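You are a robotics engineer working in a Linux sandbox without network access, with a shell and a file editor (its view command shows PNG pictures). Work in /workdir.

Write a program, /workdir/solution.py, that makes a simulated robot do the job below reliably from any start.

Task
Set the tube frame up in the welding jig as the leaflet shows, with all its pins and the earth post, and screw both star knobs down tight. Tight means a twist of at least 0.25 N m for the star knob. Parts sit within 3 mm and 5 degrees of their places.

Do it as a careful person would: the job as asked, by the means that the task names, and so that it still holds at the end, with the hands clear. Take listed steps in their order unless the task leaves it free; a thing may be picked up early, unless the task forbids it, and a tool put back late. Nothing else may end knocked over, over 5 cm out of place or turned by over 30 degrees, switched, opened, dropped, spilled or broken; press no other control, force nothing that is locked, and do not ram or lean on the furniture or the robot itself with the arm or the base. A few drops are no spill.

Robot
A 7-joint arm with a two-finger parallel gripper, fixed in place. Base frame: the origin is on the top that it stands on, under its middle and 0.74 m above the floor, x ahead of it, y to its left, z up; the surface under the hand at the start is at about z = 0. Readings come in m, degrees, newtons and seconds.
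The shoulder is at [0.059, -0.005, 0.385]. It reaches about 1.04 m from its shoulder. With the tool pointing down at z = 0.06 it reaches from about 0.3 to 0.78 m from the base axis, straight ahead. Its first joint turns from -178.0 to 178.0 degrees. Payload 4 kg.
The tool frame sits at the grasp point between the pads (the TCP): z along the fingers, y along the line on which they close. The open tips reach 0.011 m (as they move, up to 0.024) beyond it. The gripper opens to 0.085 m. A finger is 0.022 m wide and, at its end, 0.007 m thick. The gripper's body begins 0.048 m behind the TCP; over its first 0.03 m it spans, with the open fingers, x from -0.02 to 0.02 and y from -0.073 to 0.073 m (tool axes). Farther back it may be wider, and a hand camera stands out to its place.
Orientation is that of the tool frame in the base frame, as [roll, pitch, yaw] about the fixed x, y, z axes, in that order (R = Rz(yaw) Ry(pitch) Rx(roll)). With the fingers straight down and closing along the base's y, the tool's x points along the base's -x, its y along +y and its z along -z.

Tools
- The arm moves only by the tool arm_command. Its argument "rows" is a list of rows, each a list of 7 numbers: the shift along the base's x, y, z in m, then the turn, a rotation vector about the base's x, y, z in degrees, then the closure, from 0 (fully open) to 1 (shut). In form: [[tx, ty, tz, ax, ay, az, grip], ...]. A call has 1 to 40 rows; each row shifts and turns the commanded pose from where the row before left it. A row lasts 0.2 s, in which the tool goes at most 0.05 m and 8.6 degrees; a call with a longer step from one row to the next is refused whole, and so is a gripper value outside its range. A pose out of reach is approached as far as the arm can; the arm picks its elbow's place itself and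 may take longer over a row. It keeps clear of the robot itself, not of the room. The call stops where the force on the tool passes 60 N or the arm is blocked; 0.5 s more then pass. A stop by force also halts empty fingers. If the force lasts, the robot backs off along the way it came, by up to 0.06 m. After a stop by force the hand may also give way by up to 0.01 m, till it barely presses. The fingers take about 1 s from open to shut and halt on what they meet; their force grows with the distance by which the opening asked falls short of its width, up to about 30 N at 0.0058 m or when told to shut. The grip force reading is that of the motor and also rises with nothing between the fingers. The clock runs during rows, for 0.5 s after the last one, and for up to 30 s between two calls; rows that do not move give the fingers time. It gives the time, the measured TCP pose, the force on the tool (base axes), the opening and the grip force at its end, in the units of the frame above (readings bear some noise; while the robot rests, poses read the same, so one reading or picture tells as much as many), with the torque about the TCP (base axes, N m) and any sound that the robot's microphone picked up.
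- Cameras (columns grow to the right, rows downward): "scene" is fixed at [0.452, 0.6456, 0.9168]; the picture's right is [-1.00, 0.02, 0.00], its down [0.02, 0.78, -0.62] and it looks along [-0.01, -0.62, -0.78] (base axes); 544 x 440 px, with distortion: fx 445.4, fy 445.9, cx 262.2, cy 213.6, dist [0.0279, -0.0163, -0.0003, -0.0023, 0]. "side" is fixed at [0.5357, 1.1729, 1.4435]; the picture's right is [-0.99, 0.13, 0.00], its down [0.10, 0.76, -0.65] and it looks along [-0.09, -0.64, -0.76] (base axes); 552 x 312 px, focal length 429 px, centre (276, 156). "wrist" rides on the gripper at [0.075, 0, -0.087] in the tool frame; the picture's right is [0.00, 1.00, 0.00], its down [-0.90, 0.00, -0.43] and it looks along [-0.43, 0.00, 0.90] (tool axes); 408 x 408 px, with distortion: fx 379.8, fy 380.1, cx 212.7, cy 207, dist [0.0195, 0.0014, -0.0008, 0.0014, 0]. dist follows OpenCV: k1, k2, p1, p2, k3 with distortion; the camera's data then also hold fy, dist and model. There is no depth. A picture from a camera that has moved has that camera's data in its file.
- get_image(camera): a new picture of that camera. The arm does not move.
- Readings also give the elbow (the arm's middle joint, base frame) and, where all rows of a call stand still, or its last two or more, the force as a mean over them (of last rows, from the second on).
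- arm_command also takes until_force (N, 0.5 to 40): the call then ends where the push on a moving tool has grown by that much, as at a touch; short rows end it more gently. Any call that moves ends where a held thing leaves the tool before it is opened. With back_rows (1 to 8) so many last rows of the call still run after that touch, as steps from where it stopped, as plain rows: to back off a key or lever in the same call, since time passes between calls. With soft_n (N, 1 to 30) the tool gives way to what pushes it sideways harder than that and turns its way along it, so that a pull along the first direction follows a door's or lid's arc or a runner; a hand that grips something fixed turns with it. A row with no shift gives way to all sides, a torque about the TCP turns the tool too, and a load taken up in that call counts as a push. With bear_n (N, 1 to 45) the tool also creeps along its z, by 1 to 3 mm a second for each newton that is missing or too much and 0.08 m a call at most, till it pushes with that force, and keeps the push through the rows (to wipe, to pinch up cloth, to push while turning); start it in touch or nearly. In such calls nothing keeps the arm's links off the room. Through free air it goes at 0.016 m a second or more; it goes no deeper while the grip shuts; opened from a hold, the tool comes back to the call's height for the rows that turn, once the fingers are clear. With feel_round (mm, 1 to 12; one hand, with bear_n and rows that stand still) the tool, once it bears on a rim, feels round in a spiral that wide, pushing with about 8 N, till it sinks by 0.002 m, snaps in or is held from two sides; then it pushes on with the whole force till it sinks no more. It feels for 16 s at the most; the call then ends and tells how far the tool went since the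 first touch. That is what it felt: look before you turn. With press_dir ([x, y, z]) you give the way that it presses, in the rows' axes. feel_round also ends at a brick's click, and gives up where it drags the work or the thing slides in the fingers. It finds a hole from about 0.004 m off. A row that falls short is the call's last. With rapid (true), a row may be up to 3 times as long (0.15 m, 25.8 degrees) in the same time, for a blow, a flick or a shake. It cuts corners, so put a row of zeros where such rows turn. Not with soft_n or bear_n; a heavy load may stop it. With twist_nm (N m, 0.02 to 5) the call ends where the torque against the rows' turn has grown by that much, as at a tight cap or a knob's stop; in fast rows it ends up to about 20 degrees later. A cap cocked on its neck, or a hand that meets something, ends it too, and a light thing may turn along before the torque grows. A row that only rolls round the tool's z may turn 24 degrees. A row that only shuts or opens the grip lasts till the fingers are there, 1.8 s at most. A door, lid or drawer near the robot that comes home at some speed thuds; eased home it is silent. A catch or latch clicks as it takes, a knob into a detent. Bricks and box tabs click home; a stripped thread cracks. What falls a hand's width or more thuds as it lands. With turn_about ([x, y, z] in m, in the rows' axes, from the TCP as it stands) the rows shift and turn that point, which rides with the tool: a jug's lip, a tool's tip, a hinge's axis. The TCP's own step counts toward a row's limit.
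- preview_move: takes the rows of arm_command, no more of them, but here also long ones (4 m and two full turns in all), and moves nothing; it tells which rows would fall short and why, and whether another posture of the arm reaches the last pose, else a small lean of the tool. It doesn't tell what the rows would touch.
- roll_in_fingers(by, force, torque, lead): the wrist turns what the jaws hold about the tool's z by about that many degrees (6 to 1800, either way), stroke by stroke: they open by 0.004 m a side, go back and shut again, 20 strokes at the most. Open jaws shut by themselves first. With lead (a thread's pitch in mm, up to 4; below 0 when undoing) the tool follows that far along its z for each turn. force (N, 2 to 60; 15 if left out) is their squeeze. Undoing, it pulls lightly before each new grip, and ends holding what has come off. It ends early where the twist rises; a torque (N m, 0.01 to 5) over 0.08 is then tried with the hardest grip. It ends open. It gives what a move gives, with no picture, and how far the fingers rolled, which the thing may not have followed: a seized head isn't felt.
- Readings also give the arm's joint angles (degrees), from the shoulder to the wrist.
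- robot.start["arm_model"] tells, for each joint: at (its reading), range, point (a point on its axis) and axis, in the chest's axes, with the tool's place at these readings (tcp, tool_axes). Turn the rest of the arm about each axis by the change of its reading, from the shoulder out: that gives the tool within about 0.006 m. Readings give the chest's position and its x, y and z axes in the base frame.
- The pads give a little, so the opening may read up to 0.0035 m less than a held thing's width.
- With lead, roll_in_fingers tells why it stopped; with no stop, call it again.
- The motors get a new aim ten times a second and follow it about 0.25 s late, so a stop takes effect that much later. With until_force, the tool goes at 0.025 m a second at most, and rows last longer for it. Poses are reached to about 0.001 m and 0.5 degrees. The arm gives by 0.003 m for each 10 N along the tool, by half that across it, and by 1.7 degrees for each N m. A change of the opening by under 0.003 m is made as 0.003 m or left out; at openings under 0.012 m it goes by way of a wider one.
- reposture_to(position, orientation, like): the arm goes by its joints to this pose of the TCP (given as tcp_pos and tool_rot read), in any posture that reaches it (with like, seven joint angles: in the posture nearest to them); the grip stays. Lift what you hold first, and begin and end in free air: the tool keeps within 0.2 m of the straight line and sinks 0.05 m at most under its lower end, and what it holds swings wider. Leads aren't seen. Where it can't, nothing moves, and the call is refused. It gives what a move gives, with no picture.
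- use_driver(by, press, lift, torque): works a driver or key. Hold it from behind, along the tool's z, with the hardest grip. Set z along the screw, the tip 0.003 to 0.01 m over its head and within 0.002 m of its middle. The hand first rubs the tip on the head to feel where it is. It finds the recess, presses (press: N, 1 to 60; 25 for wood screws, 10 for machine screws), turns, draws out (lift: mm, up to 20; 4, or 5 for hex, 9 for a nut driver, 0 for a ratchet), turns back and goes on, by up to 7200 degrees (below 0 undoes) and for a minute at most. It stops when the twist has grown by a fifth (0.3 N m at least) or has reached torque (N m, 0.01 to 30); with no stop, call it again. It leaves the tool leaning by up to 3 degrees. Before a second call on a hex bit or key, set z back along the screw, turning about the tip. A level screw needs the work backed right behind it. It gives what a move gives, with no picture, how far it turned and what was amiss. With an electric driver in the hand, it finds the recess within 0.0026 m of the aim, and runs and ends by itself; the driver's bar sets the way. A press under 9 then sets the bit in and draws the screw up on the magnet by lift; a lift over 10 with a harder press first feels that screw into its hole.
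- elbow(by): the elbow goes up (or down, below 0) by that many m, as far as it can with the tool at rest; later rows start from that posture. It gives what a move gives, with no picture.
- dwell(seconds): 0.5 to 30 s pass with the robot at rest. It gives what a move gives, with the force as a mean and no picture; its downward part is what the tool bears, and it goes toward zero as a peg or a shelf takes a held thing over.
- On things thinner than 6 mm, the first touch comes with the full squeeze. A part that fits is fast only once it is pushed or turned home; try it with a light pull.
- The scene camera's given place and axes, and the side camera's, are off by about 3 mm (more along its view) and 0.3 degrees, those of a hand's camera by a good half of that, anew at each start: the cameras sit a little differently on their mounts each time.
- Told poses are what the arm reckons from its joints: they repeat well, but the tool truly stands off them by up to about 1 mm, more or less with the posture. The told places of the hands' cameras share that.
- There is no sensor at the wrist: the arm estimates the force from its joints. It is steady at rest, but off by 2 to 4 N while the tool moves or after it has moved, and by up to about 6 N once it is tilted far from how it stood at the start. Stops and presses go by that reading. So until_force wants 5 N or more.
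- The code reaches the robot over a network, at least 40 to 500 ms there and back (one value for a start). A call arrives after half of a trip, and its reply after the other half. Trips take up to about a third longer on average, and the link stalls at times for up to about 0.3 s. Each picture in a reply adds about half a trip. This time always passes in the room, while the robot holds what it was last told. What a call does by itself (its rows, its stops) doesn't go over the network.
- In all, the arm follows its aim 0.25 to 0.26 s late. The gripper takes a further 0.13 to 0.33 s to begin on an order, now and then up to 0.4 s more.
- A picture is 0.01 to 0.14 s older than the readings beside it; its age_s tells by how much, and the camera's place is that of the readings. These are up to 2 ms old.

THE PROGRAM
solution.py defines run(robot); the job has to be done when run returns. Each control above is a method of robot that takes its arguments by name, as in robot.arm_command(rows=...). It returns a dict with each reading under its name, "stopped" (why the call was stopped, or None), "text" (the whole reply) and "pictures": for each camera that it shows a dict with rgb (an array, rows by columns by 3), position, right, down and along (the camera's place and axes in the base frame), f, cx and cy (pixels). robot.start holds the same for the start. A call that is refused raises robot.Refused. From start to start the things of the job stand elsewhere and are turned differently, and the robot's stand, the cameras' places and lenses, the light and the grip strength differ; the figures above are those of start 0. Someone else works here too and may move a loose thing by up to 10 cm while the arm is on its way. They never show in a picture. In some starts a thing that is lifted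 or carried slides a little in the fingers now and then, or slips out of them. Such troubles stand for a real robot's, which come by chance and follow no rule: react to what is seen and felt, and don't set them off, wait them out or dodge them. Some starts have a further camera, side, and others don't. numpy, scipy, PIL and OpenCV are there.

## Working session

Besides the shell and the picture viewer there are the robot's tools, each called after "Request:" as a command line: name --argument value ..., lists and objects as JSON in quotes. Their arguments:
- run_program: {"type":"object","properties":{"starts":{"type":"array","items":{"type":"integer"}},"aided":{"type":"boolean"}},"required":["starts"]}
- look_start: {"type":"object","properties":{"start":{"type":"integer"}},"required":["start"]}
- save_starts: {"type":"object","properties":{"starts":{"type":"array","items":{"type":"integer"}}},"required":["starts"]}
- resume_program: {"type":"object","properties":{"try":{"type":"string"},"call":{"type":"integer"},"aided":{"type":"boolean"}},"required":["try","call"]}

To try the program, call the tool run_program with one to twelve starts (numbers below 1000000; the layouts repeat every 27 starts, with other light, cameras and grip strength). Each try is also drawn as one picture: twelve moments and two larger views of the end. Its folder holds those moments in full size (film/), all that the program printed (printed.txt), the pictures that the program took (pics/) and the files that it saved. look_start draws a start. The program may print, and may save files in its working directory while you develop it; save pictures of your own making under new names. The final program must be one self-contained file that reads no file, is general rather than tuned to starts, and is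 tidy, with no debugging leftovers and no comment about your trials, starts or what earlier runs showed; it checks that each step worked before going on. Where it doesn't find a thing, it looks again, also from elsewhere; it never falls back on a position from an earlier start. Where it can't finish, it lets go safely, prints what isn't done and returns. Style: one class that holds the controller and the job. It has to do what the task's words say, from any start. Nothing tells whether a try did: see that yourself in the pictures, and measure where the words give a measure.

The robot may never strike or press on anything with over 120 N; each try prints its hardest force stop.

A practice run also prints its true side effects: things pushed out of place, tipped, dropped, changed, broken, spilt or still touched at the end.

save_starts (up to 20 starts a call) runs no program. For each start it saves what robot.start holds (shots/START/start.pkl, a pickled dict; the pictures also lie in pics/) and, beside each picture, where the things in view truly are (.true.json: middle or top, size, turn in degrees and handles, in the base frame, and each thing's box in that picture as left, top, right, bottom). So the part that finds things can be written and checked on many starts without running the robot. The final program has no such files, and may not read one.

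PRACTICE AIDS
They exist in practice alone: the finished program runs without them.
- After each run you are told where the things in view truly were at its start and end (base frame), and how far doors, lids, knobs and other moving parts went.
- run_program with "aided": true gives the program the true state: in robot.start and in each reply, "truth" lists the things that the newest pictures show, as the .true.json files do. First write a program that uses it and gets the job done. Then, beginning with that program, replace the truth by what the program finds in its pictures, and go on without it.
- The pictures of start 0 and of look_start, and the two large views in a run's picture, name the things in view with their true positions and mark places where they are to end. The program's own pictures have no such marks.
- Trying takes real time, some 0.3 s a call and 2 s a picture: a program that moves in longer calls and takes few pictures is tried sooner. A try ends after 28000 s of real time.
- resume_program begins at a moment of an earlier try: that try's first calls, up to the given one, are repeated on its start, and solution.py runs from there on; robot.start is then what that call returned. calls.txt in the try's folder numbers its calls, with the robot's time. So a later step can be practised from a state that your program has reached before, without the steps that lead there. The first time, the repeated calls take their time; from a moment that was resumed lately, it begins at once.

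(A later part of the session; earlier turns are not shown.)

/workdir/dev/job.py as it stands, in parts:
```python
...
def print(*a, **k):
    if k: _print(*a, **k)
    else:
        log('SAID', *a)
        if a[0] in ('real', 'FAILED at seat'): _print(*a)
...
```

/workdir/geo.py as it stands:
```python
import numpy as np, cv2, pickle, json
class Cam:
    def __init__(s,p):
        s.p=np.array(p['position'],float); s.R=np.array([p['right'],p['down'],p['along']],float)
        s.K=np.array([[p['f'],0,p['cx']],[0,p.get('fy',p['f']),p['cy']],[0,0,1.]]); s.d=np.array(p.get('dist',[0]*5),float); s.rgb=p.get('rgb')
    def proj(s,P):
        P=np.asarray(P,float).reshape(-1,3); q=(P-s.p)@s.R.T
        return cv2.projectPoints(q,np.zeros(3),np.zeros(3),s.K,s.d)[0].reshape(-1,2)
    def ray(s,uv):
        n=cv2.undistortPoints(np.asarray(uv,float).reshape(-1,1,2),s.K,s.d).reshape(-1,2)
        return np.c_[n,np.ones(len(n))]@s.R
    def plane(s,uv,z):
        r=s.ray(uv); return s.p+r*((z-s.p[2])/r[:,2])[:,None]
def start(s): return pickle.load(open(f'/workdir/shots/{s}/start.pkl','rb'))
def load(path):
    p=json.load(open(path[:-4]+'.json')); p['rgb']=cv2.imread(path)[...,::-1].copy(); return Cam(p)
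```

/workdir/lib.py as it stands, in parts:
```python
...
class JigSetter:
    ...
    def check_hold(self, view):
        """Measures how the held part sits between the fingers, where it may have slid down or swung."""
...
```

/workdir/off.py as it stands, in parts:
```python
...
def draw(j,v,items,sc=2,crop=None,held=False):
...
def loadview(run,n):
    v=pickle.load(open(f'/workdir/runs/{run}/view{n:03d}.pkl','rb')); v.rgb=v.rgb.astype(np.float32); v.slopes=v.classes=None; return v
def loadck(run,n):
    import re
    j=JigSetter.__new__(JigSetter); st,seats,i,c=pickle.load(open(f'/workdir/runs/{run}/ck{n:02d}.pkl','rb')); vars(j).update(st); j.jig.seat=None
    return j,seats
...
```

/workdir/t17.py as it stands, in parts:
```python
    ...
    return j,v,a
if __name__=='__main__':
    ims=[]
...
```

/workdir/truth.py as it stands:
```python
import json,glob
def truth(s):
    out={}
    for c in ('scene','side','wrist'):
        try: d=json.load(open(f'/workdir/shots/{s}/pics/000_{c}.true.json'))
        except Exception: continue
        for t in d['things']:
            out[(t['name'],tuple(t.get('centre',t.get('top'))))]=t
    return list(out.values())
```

```bash
cd /workdir; cat > t21.py <<'E'
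from off import *
import sys
def sheet(items,sc=1.13,held=True,cols=3,out='v/a.png'):
    ims=[]
    for run,n in items:
        j,_=loadck(run,0); v=loadview(run,n); j.things=v.things; j.jig=v.things[0]; j.gap=v.gap; j.held=v.held
        it=[]
        if v.held and held: j.check_hold(v); it.append((v.held.kind,v.tool@j.held.in_hand))
        im=draw(j,v,it,sc,held=True)
        cv2.putText(im,f'{run[4:]} {n}',(5,15),0,.5,(255,255,255)); ims.append(im)
    while len(ims)%cols: ims.append(ims[0]*0)
    cv2.imwrite(out,np.vstack([np.hstack(ims[i:i+cols]) for i in range(0,len(ims),cols)]))
if __name__=='__main__':
    sheet([(sys.argv[1],int(a)) if ':' not in a else (a.split(':')[0],int(a.split(':')[1])) for a in sys.argv[2:]])
E
python3 t21.py 022_start12 221 224 266 269 022_start1:297 022_start1:300; python3 - <<'E'
import pickle
for r,n in (('022_start12',221),('022_start12',224),('022_start12',266),('022_start12',269),('022_start1',297),('022_start1',300)):
    v=pickle.load(open(f'/workdir/runs/{r}/view{n}.pkl','rb')); print(n,[(t['name'][:5],t['centre'],t['yaw'],t['tilt']) for t in v.truth if 'tube' in t['name']])
E
```

```text
221 [('short', [0.24, -0.548, 0.013], 64.0, 0), ('long ', [0.351, -0.138, 0.053], 45.0, 0), ('cross', [-0.075, -0.478, 0.013], 144.0, 0), ('short', [0.208, -0.173, 0.095], -45.0, 0), ('long ', [0.244, -0.031, 0.053], -135.0, 0), ('cross', [0.03, -0.592, 0.013], -108.0, 0)]
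224 [('short', [0.24, -0.548, 0.013], 64.0, 0), ('long ', [0.351, -0.138, 0.053], 45.0, 0), ('cross', [-0.075, -0.478, 0.013], 144.0, 0), ('short', [0.208, -0.174, 0.053], -45.0, 0), ('long ', [0.244, -0.031, 0.053], -135.0, 0), ('cross', [0.03, -0.592, 0.013], -108.0, 0)]
266 [('short', [0.385, 0.004, 0.094], 135.0, 0), ('long ', [0.351, -0.138, 0.053], 45.0, 0), ('cross', [-0.075, -0.478, 0.013], 144.0, 0), ('short', [0.209, -0.174, 0.053], -45.0, 0), ('long ', [0.244, -0.031, 0.053], -135.0, 0), ('cross', [0.03, -0.592, 0.013], -108.0, 0)]
269 [('short', [0.386, 0.003, 0.054], 135.0, 0), ('long ', [0.351, -0.138, 0.053], 45.0, 0), ('cross', [-0.075, -0.478, 0.013], 144.0, 0), ('short', [0.209, -0.174, 0.053], -45.0, 0), ('long ', [0.244, -0.031, 0.053], -135.0, 0), ('cross', [0.03, -0.592, 0.013], -108.0, 0)]
297 [('short', [0.27, 0.025, 0.053], 0.0, 0), ('long ', [0.346, 0.148, 0.053], 90.0, 0), ('cross', [0.269, 0.225, 0.095], 0.0, 0), ('short', [0.27, 0.275, 0.053], 180.0, 0), ('long ', [0.194, 0.149, 0.053], -90.0, 0), ('cross', [0.27, 0.075, 0.053], 0.0, 0)]
300 [('short', [0.27, 0.025, 0.053], 0.0, 0), ('long ', [0.346, 0.148, 0.053], 90.0, 0), ('cross', [0.27, 0.225, 0.053], 0.0, 0), ('short', [0.27, 0.275, 0.053], 180.0, 0), ('long ', [0.194, 0.149, 0.053], -90.0, 0), ('cross', [0.27, 0.075, 0.053], 0.0, 0)]
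```

View /workdir/v/a.png

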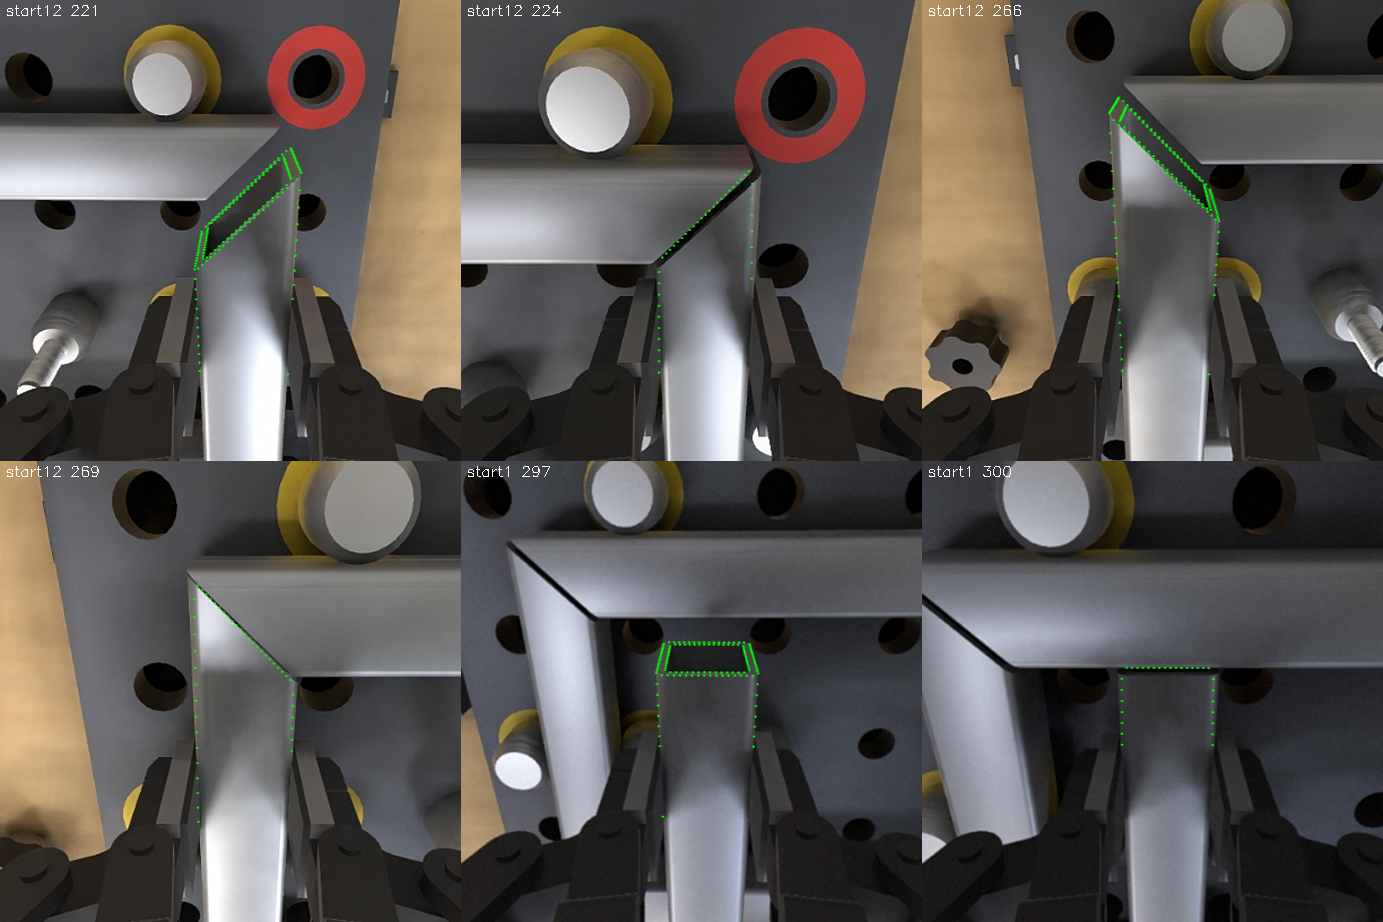

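```bash
cd /workdir && ls && wc -l src/*.py
```

```text
__pycache__
brief.py
build.sh
dev
devlib.py
geo.py
jig0.py
jigs.json
kn.sh
lib.py
mont.py
off.py
pics
plotall.py
rect.py
res.sh
runs
said.py
shots
solution.py
src
start0
t1.py
t10.py
t11.py
t12.py
t13.py
t14.py
t15.py
t16.py
t17.py
t18.py
t19.py
t2.py
t20.py
t21.py
t3.py
t4.py
t5.py
t6.py
t7.py
t8.py
t9.py
truth.py
v
  197 src/a_head.py
  292 src/b_body.py
   70 src/c_move.py
  235 src/d_view.py
  158 src/e_fit.py
  254 src/f_find.py
  199 src/g_plan.py
  225 src/h_handle.py
   43 src/z_job.py
 1673 total
```

```bash
cd /workdir && cat src/a_head.py src/b_body.py src/c_move.py
```

```text
"""Sets a tube frame up in a welding jig: pins, tubes, clamp bars, star knobs, earth post.

Lengths are in metres and angles in degrees. A pose is a 4 x 4 matrix in the base frame.
A part's own frame has its origin in the middle of its foot, z up and x along its length.
A solid is a convex body, given as rows of planes (nx, ny, nz, d) with n . p + d <= 0 inside.
"""
import itertools
import math
from types import SimpleNamespace as Record

import cv2
import numpy as np
from scipy.linalg import block_diag
from scipy.sparse.csgraph import dijkstra
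from scipy.spatial.transform import Rotation

MM = 0.001
UP = np.array([0.0, 0.0, 1.0])

# The jig, in its own frame: the origin is the middle of its top, the red ring is at +x, +y.
JIG_SIZE = np.array([350, 250, 40]) * MM
OUTER_PINS = np.array([(100, -100), (-100, -100), (100, 100), (-100, 100)]) * MM
INNER_PINS = np.array([(100, 0), (150, 0), (-100, 0), (-150, 0)]) * MM
EARTH_HOLE = np.array([150, 100]) * MM
HOLES = np.array([(x, y) for x in range(-150, 151, 50) for y in range(-100, 101, 50)
                  if (abs(x), y) != (50, 0)]) * MM
STUDS = np.array([(50, 0), (-50, 0)]) * MM
SHANK, THREAD, PITCH = 18 * MM, 9 * MM, 1.5 * MM
HOLE_RADIUS, RING_RADII = 8 * MM, (10 * MM, 17 * MM)
LOBES, STAR_RADIUS, STAR_DEPTH, BORE_RADIUS = 7, 19.2 * MM, 2.6 * MM, 5.1 * MM

# Round parts as (radius, height) along their outline; long parts as (length, width, height).
PROFILES = {
    "pin": np.array([(6.3, 0), (7.8, 1.5), (7.8, 18), (12, 18), (12, 32.5), (9, 39)]) * MM,
    "post": np.array([(6.3, 0), (7.8, 1.5), (7.8, 18), (12, 18), (12, 26), (8, 26), (8, 55),
                      (10, 55), (10, 59), (8, 61)]) * MM,
    "knob": np.array([(10.5, 0), (10.5, 12), (19.2, 12), (19.2, 25.5)]) * MM,
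    "stud": np.array([(12, 0), (12, 18), (9, 22), (5, 22), (5, 47)]) * MM,
}
BLOCKS = {
    "long": np.array([274, 25, 25]) * MM,
    "short": np.array([174, 25, 25]) * MM,
    "cross": np.array([124, 25, 25]) * MM,
    "bar": np.array([170, 28, 12]) * MM,
    "rack": np.array([244, 100, 24]) * MM,
}
RACK_HOLES = np.array([(x, y) for x in range(-100, 101, 50) for y in (-27.5, 27.5)]) * MM
MITRED = ("long", "short")
TUBES, TUBE_CORNER, TUBE_WALL = ("long", "short", "cross"), 1.7 * MM, 2 * MM
FURNITURE = ("jig", "leaflet")
PARTS = {"bar": 2, "post": 1, "long": 2, "short": 2, "cross": 2, "knob": 2, "pin": 8}

# The leaflet's easel from the side as (back, up), starting at its front edge, and its width.
EASEL = np.array([(0, 0), (190, 0), (190, 4), (156, 262), (151, 263), (0, 4)]) * MM
EASEL_WIDTH = 420 * MM

# The ways a round part rests: its pitch, and the height, half length and half width of what
# shows of it from above.
ATTITUDES = {
    "pin": {"upright": (0, 37, 10, 10), "lying": (90, 17, 19, 9), "inverted": (180, 21, 11, 11)},
    "post": {"upright": (0, 59, 10, 10), "lying": (90, 17, 30, 9), "inverted": (180, 50, 11, 11)},
    "knob": {"upright": (0, 25, 18, 18), "lying": (90, 30, 11, 17), "inverted": (180, 16, 18, 18)},
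}
NEUTRAL, BLUE, COPPER, FOREIGN = range(4)

# Where the fingers go on a resting part: the width between them, the places along the part,
# and how high their lowest corner stays over the surface, the liked values first.
GRIPS = {
    ("pin", "upright"): (24, (0,), (20,)),
    ("pin", "lying"): (24, (10, 6, 13), (2,)),
    ("pin", "inverted"): (24, (0,), (7, 11)),
    ("post", "upright"): (24, (0,), (20,)),
    ("post", "lying"): (24, (-8, -3), (2,)),
    ("post", "inverted"): (24, (0,), (30,)),
    ("knob", "upright"): (37, (0,), (11,)),
    ("knob", "lying"): (37, (6,), (8,)),
    ("knob", "inverted"): (37, (0,), (2,)),
    ("long", "upright"): (25, (0, 20, -20, 40, -40), (7, 13, 18)),
    ("short", "upright"): (25, (28, -28, 0, 42, -42), (7, 13, 18)),
    ("cross", "upright"): (25, (28, -28, 0, 42, -42), (7, 13, 18)),
    ("bar", "upright"): (28, (0, 22, -22, 42, -42), (2.5, 5)),
}
TILTS = (0, 5, -5, 10, -10, 17, -17, 24, -24, 31, -31, 38, -38, 45, -45, 52, -52, 59)
HOVER, PEEK = 85 * MM, 42 * MM

# A part's way into its seat, as offsets (along, outward, up, pitch) from it. A long tube is pushed
# against its pins, a short one comes in from outside the mitres, a cross tube dips one end first.
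ENTRIES = {
    "pin": [(0, 0, 22, 0), (0, 0, -1, 0)],
    "post": [(0, 0, 22, 0), (0, 0, -1, 0)],
    "long": [(0, -1.5, 26, 0), (0, -1.5, 1.5, 0), (0, 1.4, 1.5, 0), (0, 1.4, -1, 0)],
    "short": [(0, 2.3, 30, 0), (0, 2.3, 21, 0), (0, 0.2, 18.5, 0), (0, 0.2, -1, 0)],
    "cross": [(-1.2, 0, 32, 2.5), (-1.2, 0, 25, 2.5), (1.2, 0, 25, 2.5), (1, 0, 19, 0), (0, 0, -1, 0)],
    "bar": [(0, 0, 26, 0), (0, 0, -1, 0)],
    "knob": [(0, 0, 15, 0), (0, 0, 5, 0)],
}

# The twist in N m that a knob has to withstand, and the degrees that the wrist gives for each N m.
TIGHTENING, WRIST_GIVE = 0.4, 1.7
FULL_GAP = 0.0852
PLANES = 14


def pose(place=(0, 0, 0), yaw=0.0, pitch=0.0, roll=0.0):
    """The pose at a place, turned by Rz(yaw) Ry(pitch) Rx(roll)."""
    out = np.eye(4)
    out[:3, :3] = Rotation.from_euler("xyz", [roll, pitch, yaw], degrees=True).as_matrix()
    out[:len(place), 3] = place
    return out


def shifted(frame, shift):
    out = frame.copy()
    out[:3, 3] += shift
    return out


def stepped(frame, shift, turn):
    """A pose after a shift and a turn, given as a rotation vector about the base's axes."""
    out = shifted(frame, shift)
    out[:3, :3] = Rotation.from_rotvec(turn, degrees=True).as_matrix() @ frame[:3, :3]
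    return out


def carry(frame, points):
    """Points given in a frame, in that frame's parent."""
    return np.asarray(points) @ frame[:3, :3].T + frame[:3, 3]


def invert(frame):
    out = np.eye(4)
    out[:3, :3] = frame[:3, :3].T
    out[:3, 3] = -frame[:3, :3].T @ frame[:3, 3]
    return out


def twisted(twist):
    """The pose of a shift and a rotation vector in radians."""
    out = pose(twist[:3])
    out[:3, :3] = Rotation.from_rotvec(twist[3:]).as_matrix()
    return out


def twist_of(frame):
    return np.r_[frame[:3, 3], Rotation.from_matrix(frame[:3, :3]).as_rotvec()]


def adjoint(frame):
    """The matrix that takes a small twist from a frame to that frame's parent."""
    turn = frame[:3, :3]
    return np.block([[turn, np.cross(frame[:3, 3], turn.T).T], [np.zeros((3, 3)), turn]])


def leeway(x, y, z, roll, pitch, yaw, frame=np.eye(4)):
    """The weight matrix for a twist that may be so many mm and degrees along a frame's axes."""
    spread = np.r_[np.array([x, y, z]) * MM, np.radians([roll, pitch, yaw])] + 1e-6
    scaled = adjoint(invert(frame)) / spread[:, None]
    return scaled.T @ scaled


def turn_between(a, b):
    """The rotation vector about the base's axes that turns pose a into pose b."""
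    return Rotation.from_matrix(b[:3, :3] @ a[:3, :3].T).as_rotvec(degrees=True)


def bearing(vector):
    return math.degrees(math.atan2(vector[1], vector[0]))


def heading(angle):
    return np.array([math.cos(math.radians(angle)), math.sin(math.radians(angle)), 0.0])


def wrap(angle):
    return (angle + 180) % 360 - 180


def norm(vectors):
    return np.linalg.norm(vectors, axis=-1)


def unit(vectors):
    return vectors / np.maximum(norm(vectors), 1e-12)[..., None]


def new_thing(kind, frame, attitude="upright", doubt=0.0, score=0.0):
    """What is known of a thing: how it rests, how far that may be off, and its seat once it has one."""
    return Record(kind=kind, pose=frame, attitude=attitude, doubt=doubt, score=score, racked=False, seat=None)


class Setback(Exception):
    """A step did not work; the message says why."""


class JigSetter:
    """The controller and the job."""

    # ------------------------------------------------------------------ shapes and clearance

    @staticmethod
    def prism(outline, bottom, top, frame=np.eye(4)):
        """The solid over a convex, anticlockwise outline."""
        outline = np.asarray(outline, float)
        along = unit(np.roll(outline, -1, 0) - outline)
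        out = np.c_[along[:, 1], -along[:, 0]]
        planes = np.tile([0.0, 0.0, 1.0, -top], (PLANES, 1))
        planes[1] = 0, 0, -1, bottom
        planes[2:2 + len(out)] = np.c_[out, np.zeros(len(out)), -(out * outline).sum(1)]
        return planes @ invert(frame)

    def box(self, low, high, frame=np.eye(4)):
        outline = [low[:2], (high[0], low[1]), high[:2], (low[0], high[1])]
        return self.prism(outline, low[2], high[2], frame)

    def drum(self, radius, bottom, top, frame=np.eye(4)):
        angles = np.arange(PLANES - 2) * 2 * np.pi / (PLANES - 2)
        return self.prism(1.02 * radius * np.c_[np.cos(angles), np.sin(angles)], bottom, top, frame)

    @staticmethod
    def outline(kind):
        """A long part seen from above; a mitred tube has its longer side at +y."""
        x, y = BLOCKS[kind][:2] / 2
        cut = 2 * y if kind in MITRED else 0
        return np.array([(cut - x, -y), (x - cut, -y), (x, y), (-x, y)])

    def solids(self, kind, frame, girth=max):
        """The solids that a thing consists of; a taper counts with its girth."""
        if kind in PROFILES:
            steps = itertools.pairwise(PROFILES[kind])
            return [self.drum(girth(a[0], b[0]), a[1], b[1], frame) for a, b in steps if b[1] > a[1]]
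        if kind in BLOCKS:
            return [self.prism(self.outline(kind), 0, BLOCKS[kind][2], frame)]
        if kind == "unseen":
            return [self.box((-2, 0.15, 0), (2, 2, 0.27), frame)]
        if kind == "leaflet":
            return [self.prism(EASEL, -EASEL_WIDTH / 2, EASEL_WIDTH / 2, frame @ pose(yaw=90, roll=90))]
        x, y, height = JIG_SIZE * (0.5, 0.5, 1)
        tabs = [self.box((-x - 0.018, side - 0.011, -height), (x + 0.018, side + 0.011, 0.009 - height),
                         frame) for side in (-0.09, 0.09)]
        studs = [solid for stud in STUDS for solid in self.solids("stud", frame @ pose(stud))]
        return [self.box((-x, -y, -height), (x, y, 0), frame)] + tabs + studs

    def stand(self):
        """The robot's own plate, pedestal, column, and its pole with the head."""
        return [self.box((-0.1, -0.137, 0.068), (0.122, 0.213, 0.102)),
                self.drum(0.125, 0, 0.07),
                self.drum(0.052, 0.1, 0.43, pose(self.shoulder[:2])),
                self.drum(0.035, 0.1, 0.92, pose((-0.06, 0.17))),
                self.box((-0.1, 0.105, 0.76), (0.045, 0.235, 0.93))]

    def obstacles(self, without=(), margin_of_doubt=True):
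        """All solids known to stand in the way."""
        found = self.stand()
        for thing in self.things:
            if not any(thing is other for other in without):
                grown = (0, 0, 0, thing.doubt if margin_of_doubt else 0)
                found += [solid - grown for solid in self.solids(thing.kind, thing.pose)]
        return np.array(found)

    def furniture(self):
        """The solids that stay where they are."""
        return self.obstacles([thing for thing in self.things if thing.kind not in FURNITURE and not thing.seat], False)

    def airspace(self):
        """The obstacles, and a layer over the table for things that someone may have moved."""
        return np.vstack([self.obstacles(), [self.box((-2, -2, -1), (2, 2, self.level + 0.045))]])

    def skin(self, kind):
        """Points on a part's surface, in its own frame."""
        if kind in PROFILES:
            ring = np.array([heading(angle) for angle in range(0, 360, 30)])
            return np.vstack([ring * radius + UP * z for radius, z in PROFILES[kind]])
        if kind == "jig":
            return np.array(list(itertools.product((-0.5, 0.5), (-0.5, 0.5), (-1, 0)))) * JIG_SIZE
        if kind == "leaflet":
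            return np.array([(x, *corner) for x in np.linspace(-0.5, 0.5, 9) * EASEL_WIDTH for corner in EASEL])
        corners = self.outline(kind)
        rim = np.vstack([np.linspace(a, b, int(norm(b - a) / 0.012) + 2)
                         for a, b in zip(corners, np.roll(corners, -1, 0))])
        return np.vstack([np.c_[rim, np.full(len(rim), z)] for z in (0, BLOCKS[kind][2])])

    @staticmethod
    def tip_reach(gap):
        """How far the finger tips stand out beyond the TCP at an opening."""
        return math.sqrt(0.05715 ** 2 - (gap / 2 - 0.0049) ** 2) - 0.0323

    def hand_balls(self, gap):
        """Balls (x, y, z, radius) in the tool frame that outline the hand and the wrist."""
        tip = self.tip_reach(gap) / MM
        finger = [(x, y, tip - up, 0) for x in (-11, -5.5, 0, 5.5, 11) for y in (0, 7)
                  for up in (0, 6, 12, 20, 28)]
        finger += [(x, y, tip - up, 0) for x in (-7.5, 0, 7.5)
                   for y, up in ((13, 6), (13, 13), (13.5, 20), (15, 27))]
        finger += [(x, y, tip - up, 5) for x in (-10, 0, 10)
                   for y, up in ((3, 39), (12, 38), (24, 46), (3, 52))]
        finger = np.array(finger, float) + (0, gap / 2 / MM, 0, 0)
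        middle = (gap / 2 / MM + 20 + 56) / 2
        side = [(x, y, z, 12) for x in (-7, 7) for y, z in ((middle, -52), (56, -76), (24, -68))]
        side = np.vstack([finger, side])
        body = [(x, y, -58, 10) for x in (-10, 10) for y in (-10, 10)]
        body += [(-42, y, z, 16) for y in (-6, 6) for z in (-95, -115)]
        body += [(80, y, -100, 19) for y in (-8, 8)] + [(55, 0, -112, 14)]
        body += [(62, y, -149, 23) for y in (-26, 0, 26)]
        body += [(0, 0, -z, 46) for z in (125, 160, 200, 240, 280, 310)]
        return np.vstack([side, side * (1, -1, 1, 1), np.add(body, (0, 0, 0, 3))]) * MM

    def load_balls(self, kind, in_hand):
        points = carry(in_hand, self.skin(kind))
        return np.c_[points, np.zeros(len(points))]

    def clearance(self, tools, balls, solids, floor=True):
        """For each tool pose, the least distance of the balls from the solids, table and wall."""
        tools = np.asarray(tools).reshape(-1, 4, 4)
        points = (tools[:, None, :3, :3] @ balls[None, :, :3, None])[..., 0] + tools[:, None, :3, 3]
        return self.distance(points, balls[:, 3], solids, floor).min(1)

    def distance(self, points, radii, solids, floor=True):
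        """Distances up to 0.05 from balls (poses x balls x 3) to solids, table and wall."""
        least = np.full(points.shape[:2], 0.05)
        if floor:
            least = np.minimum(least, points[..., 2] - self.level - radii)
        if self.table is not None:
            off_table = (points @ self.table[2:6, :3].T + self.table[2:6, 3]).max(-1)
            in_own_room = 0.45 - norm(points[..., :2])
            least = np.minimum(least, np.maximum(-off_table, in_own_room) - radii)
        middles = points.mean(1)
        spread = (norm(points - middles[:, None]) + radii).max(1)
        for solid in solids:
            near = (middles @ solid[:, :3].T + solid[:, 3]).max(-1) < spread + 0.05
            if near.any():
                apart = (solid[:, :3] @ points[near].reshape(-1, 3).T + solid[:, 3:]).max(0)
                least[near] = np.minimum(least[near], apart.reshape(-1, len(radii)) - radii)
        return least

    # ------------------------------------------------------------------ kinematics

    def learn_arm(self):
        start = self.robot.start
        model = start["arm_model"]
        chest = pose(start["chest position"])
        chest[:3, :3] = np.array(start["chest axes"]).T
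        self.home = np.array(model["at"])
        self.limits = np.array(model["range"]).T
        self.pivots = carry(chest, model["point"])
        self.axes = unit(np.array(model["axis"]) @ chest[:3, :3].T)
        tool = pose(model["tcp"])
        tool[:3, :3] = Rotation.from_matrix(np.array(model["tool_axes"]).T).as_matrix()
        self.home_tool = chest @ tool
        self.shoulder = np.array([*self.pivots[0, :2], self.pivots[1, 2]])
        joints = [self.shoulder, self.pivots[3], self.pivots[5], self.home_tool[:3, 3]]
        self.links = norm(np.diff(joints, axis=0))

    def forward(self, joints):
        """Tool poses, elbows and wrists for rows of joint angles."""
        joints = np.atleast_2d(joints)
        chain = np.tile(np.eye(4), (len(joints), 1, 1))
        places = []
        for axis, pivot, turn in zip(self.axes, self.pivots, (joints - self.home).T):
            places.append(chain[:, :3, :3] @ pivot + chain[:, :3, 3])
            step = np.tile(np.eye(4), (len(joints), 1, 1))
            step[:, :3, :3] = Rotation.from_rotvec(turn[:, None] * axis, degrees=True).as_matrix()
            step[:, :3, 3] = pivot - step[:, :3, :3] @ pivot
            chain = chain @ step
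        return chain @ self.home_tool, places[3], places[5]

    def in_reach(self, tools):
        """Whether the wrist is neither too near the shoulder nor too far from it."""
        tools = np.asarray(tools)
        span = norm(tools[..., :3, 3] - tools[..., :3, 2] * self.links[2] - self.shoulder)
        return (span > 0.254) & (span < 0.722)

    def postures(self, tool):
        """Joint angles that reach a tool pose, and how awkward each posture is."""
        if not self.in_reach(tool):
            return np.zeros((0, 7)), np.zeros(0)
        upper, fore, hand = self.links
        wrist = tool[:3, 3] - tool[:3, 2] * hand - self.shoulder
        span = norm(wrist)
        bend = math.acos((span ** 2 - upper ** 2 - fore ** 2) / (2 * upper * fore))
        lift = math.atan2(fore * math.sin(bend), upper + fore * math.cos(bend))
        swivel = np.arange(-48, 49, 6) + 0.01
        aim = Rotation.from_euler("ZY", [math.atan2(wrist[1], wrist[0]), math.acos(wrist[2] / span)])
        arm = (aim * Rotation.from_euler("z", swivel[:, None], degrees=True)
               * Rotation.from_euler("y", -lift))
        rest = ((arm * Rotation.from_euler("y", bend)).inv()
                * Rotation.from_matrix(tool[:3, :3] @ np.diag([-1.0, -1.0, 1.0])))

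        def both_ways(turns):
            m = turns.as_matrix()
            angles = np.degrees([np.arctan2(m[:, 1, 2], m[:, 0, 2]), np.arccos(m[:, 2, 2].clip(-1, 1)),
                                 np.arctan2(m[:, 2, 1], -m[:, 2, 0])]).T
            return angles, angles * (1, -1, 1) + (180, 0, 180)

        bends = np.full(len(swivel), math.degrees(bend))
        joints = np.vstack([np.c_[a, bends, b] for a in both_ways(arm) for b in both_ways(rest)])
        joints = wrap(joints * (1, 1, -1, 1, -1, 1, -1))
        spare = np.array([8, 8, 8, 0, 12, 8, 14])
        fine = ((joints > self.limits[0] + spare) & (joints < self.limits[1] - spare)).all(1)
        fine &= np.abs(joints[:, 2]) < 100
        awkward = ((np.tile(swivel, 4) / 30) ** 2 + (joints[:, 2] / 70) ** 2
                   + (joints[:, 4] / 90) ** 2 + (joints[:, 6] / 125) ** 4
                   + (np.minimum(joints[:, 1] + 8, 0) / 12) ** 2)
        return joints[fine], awkward[fine]

    def arm_clearance(self, joints, solids):
        """The least clearance of upper arm and forearm in each of these postures."""
        _, elbows, wrists = self.forward(joints)
        shares = np.linspace(0, 1, 7)[:, None]
        links = np.concatenate([self.shoulder + (elbows - self.shoulder)[:, None] * shares[3:],
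                                elbows[:, None] + (wrists - elbows)[:, None] * shares[1:]], 1)
        radii = np.array([50, 52, 60, 70, 60, 50, 45, 45, 50, 55]) * MM
        return self.distance(links, radii, solids).min(1)

    def easiest(self, tool, near=None, count=1):
        """The best postures for a tool pose that keep the arm off its stand, with their costs."""
        joints, cost = self.postures(tool)
        if len(joints):
            room = self.arm_clearance(joints, self.stand())
            joints, cost = joints[room > 0.012], (cost + 40 * (0.05 - room))[room > 0.012]
            if near is not None:
                cost = cost + np.abs(joints - near).sum(1) / 150
        order = np.argsort(cost)[:3 * count:3]
        return joints[order], cost[order]

    def moving_balls(self):
        balls = self.hand_balls(self.gap)
        if self.held:
            balls = np.vstack([balls, self.load_balls(self.held.kind, self.held.in_hand)])
        return balls

    def detours(self, here, end, scatter):
        """Postures to go by: over both ends of a way, round the stand, and some at random."""
        stops = []
        for joints in (here, end):
            tool = self.forward(joints)[0][0]
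            offset = (tool[:3, 3] - self.shoulder) * (1, 1, 0)
            for rise, share in ((0.07, 0), (0.13, 0.3), (0.2, 1), (0, 0.6)):
                inward = (unit(offset) * 0.42 - offset) * share
                stops += list(self.easiest(shifted(tool, UP * rise + inward), joints, 2)[0])
            stops += list(joints + self.dice.normal(size=(scatter, 7)) * (30, 15, 30, 12, 20, 12, 20))
        for side, spin, (out, height) in itertools.product(range(-150, 91, 30), (here[6], end[6]),
                                                           ((0.3, 0.2), (0.42, 0.22), (0.42, 0.33))):
            hub = self.shoulder * (1, 1, 0) + heading(side) * out + UP * height
            stops += list(self.easiest(pose(hub, side + spin, roll=180))[0])
        stops = np.array(stops).reshape(-1, 7)
        return stops[((stops > self.limits[0] + 4) & (stops < self.limits[1] - 4)).all(1)]

    def route(self, goal, barred=()):
        """Postures that lead to a tool pose clear of everything, not through the barred ones."""
        balls, solids = self.moving_balls(), self.airspace()
        here = np.array(self.reading["joint angles"])

        def rooms(joints):
            return self.arm_clearance(joints, solids), self.clearance(self.forward(joints)[0], balls, solids)

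        def free(a, b):
            steps = np.linspace(a, b, int(np.abs(b - a).max() / 2.5) + 3)
            if any(np.abs(steps[1:] - joints).max(1).min() < 3 for joints in barred):
                return False
            return all(room.min() >= min(wanted, room[0] - 0.001, room[-1] - 0.001)
                       for room, wanted in zip(rooms(steps), (0.008, 0.02)))

        ends, extra = self.easiest(goal, here, 3)
        if not len(ends):
            raise Setback("the place is out of reach")
        if free(here, ends[0]):
            return [ends[0]]
        for scatter in (0, 60):
            stops = self.detours(here, ends[0], scatter)
            arm, hand = rooms(stops)
            nodes = np.vstack([here, ends, stops[(arm > 0.01) & (hand > 0.02)]])
            costs = np.abs(nodes[:, None] - nodes).max(-1) + 25
            passed = set()
            for _ in range(400):
                lengths, before = dijkstra(costs, indices=0, return_predecessors=True)
                totals = lengths[1:1 + len(ends)] + 60 * extra
                if not np.isfinite(totals.min()):
                    break
                way = [1 + int(np.argmin(totals))]
                while way[0] != 0:
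                    way.insert(0, before[way[0]])
                for a, b in itertools.pairwise(way):
                    if (a, b) not in passed and not free(nodes[a], nodes[b]):
                        costs[a, b] = costs[b, a] = np.inf
                        break
                    passed.add((a, b))
                else:
                    return list(nodes[way[1:]])
        raise Setback("no clear way to the place")
    # ------------------------------------------------------------------ moving

    def note(self, reading, aim=None):
        """Keeps a reading, and the commanded pose where the arm has followed it."""
        self.reading = reading
        self.tool = pose(reading["tcp_pos"], *reading["tool_rot"][::-1])
        self.gap = reading["finger_gap"]
        followed = aim is not None and not reading["stopped"] and norm(aim[:3, 3] - self.tool[:3, 3]) < 0.008
        self.aim = aim if followed else self.tool
        return followed

    def command(self, tools, **options):
        """Moves through some poses, a row for each. Tells whether it got there without a stop."""
        aim, rows = self.aim, []
        for tool in tools:
            shift, turn = np.round(tool[:3, 3] - aim[:3, 3], 4), np.round(turn_between(aim, tool), 1)
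            aim = stepped(aim, shift, turn)
            rows.append(np.r_[shift, turn, self.closure].tolist())
        try:
            return self.note(self.robot.arm_command(rows=rows, **options), aim)
        except self.robot.Refused as refusal:
            raise Setback(f"a move was refused: {refusal}") from None

    def line(self, *goals, step=0.02, **options):
        """Moves in straight lines through some poses, with a short rest at each."""
        tools = []
        for here, goal in itertools.pairwise((self.aim, *goals)):
            shift, turn = goal[:3, 3] - here[:3, 3], turn_between(here, goal)
            count = min(40 // len(goals) - 1, math.ceil(max(norm(shift) / step, norm(turn) / 5, 1)))
            tools += [stepped(here, shift * share, turn * share) for share in np.arange(1, count + 1) / count] + [goal]
        return self.command(tools, **options)

    def feel_to(self, *goals, force=8):
        """Moves slowly through some poses, ending at a touch. Tells whether there was none."""
        return self.line(*goals, step=0.005, until_force=force)

    def travel(self, goal):
        """Goes to a pose in free air, by the joints, round whatever stands in the way."""
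        barred = []
        while len(barred) < 5:
            here = np.array(self.reading["joint angles"])
            stops = []
            for stop in self.route(goal, barred):
                count = math.ceil(max(np.abs(stop - here) / (60, 60, 60, 60, 90, 60, 360)))
                stops += list(np.linspace(here, stop, max(count, 1) + 1)[1:])
                here = stop
            for tool, stop in zip(list(self.forward(stops)[0][:-1]) + [goal], stops):
                if not self.repose(tool, stop):
                    barred.append(stop)
                    break
            else:
                return
        raise Setback("the arm found no way to the place")

    def repose(self, tool, joints):
        """One stretch of a way by the joints. Tells whether the robot took it."""
        angles = Rotation.from_matrix(tool[:3, :3]).as_euler("xyz", degrees=True)
        try:
            self.note(self.robot.reposture_to(position=tool[:3, 3].tolist(), orientation=angles.tolist(),
                                              like=joints.tolist()), tool)
        except self.robot.Refused:
            return False
        if self.reading["stopped"]:
            raise Setback(f"the arm was stopped: {self.reading['stopped']}")
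        return True

    def set_gap(self, gap):
        self.closure = min(1.0, max(0.0, 1 - gap / FULL_GAP))
        self.command([self.aim])
```

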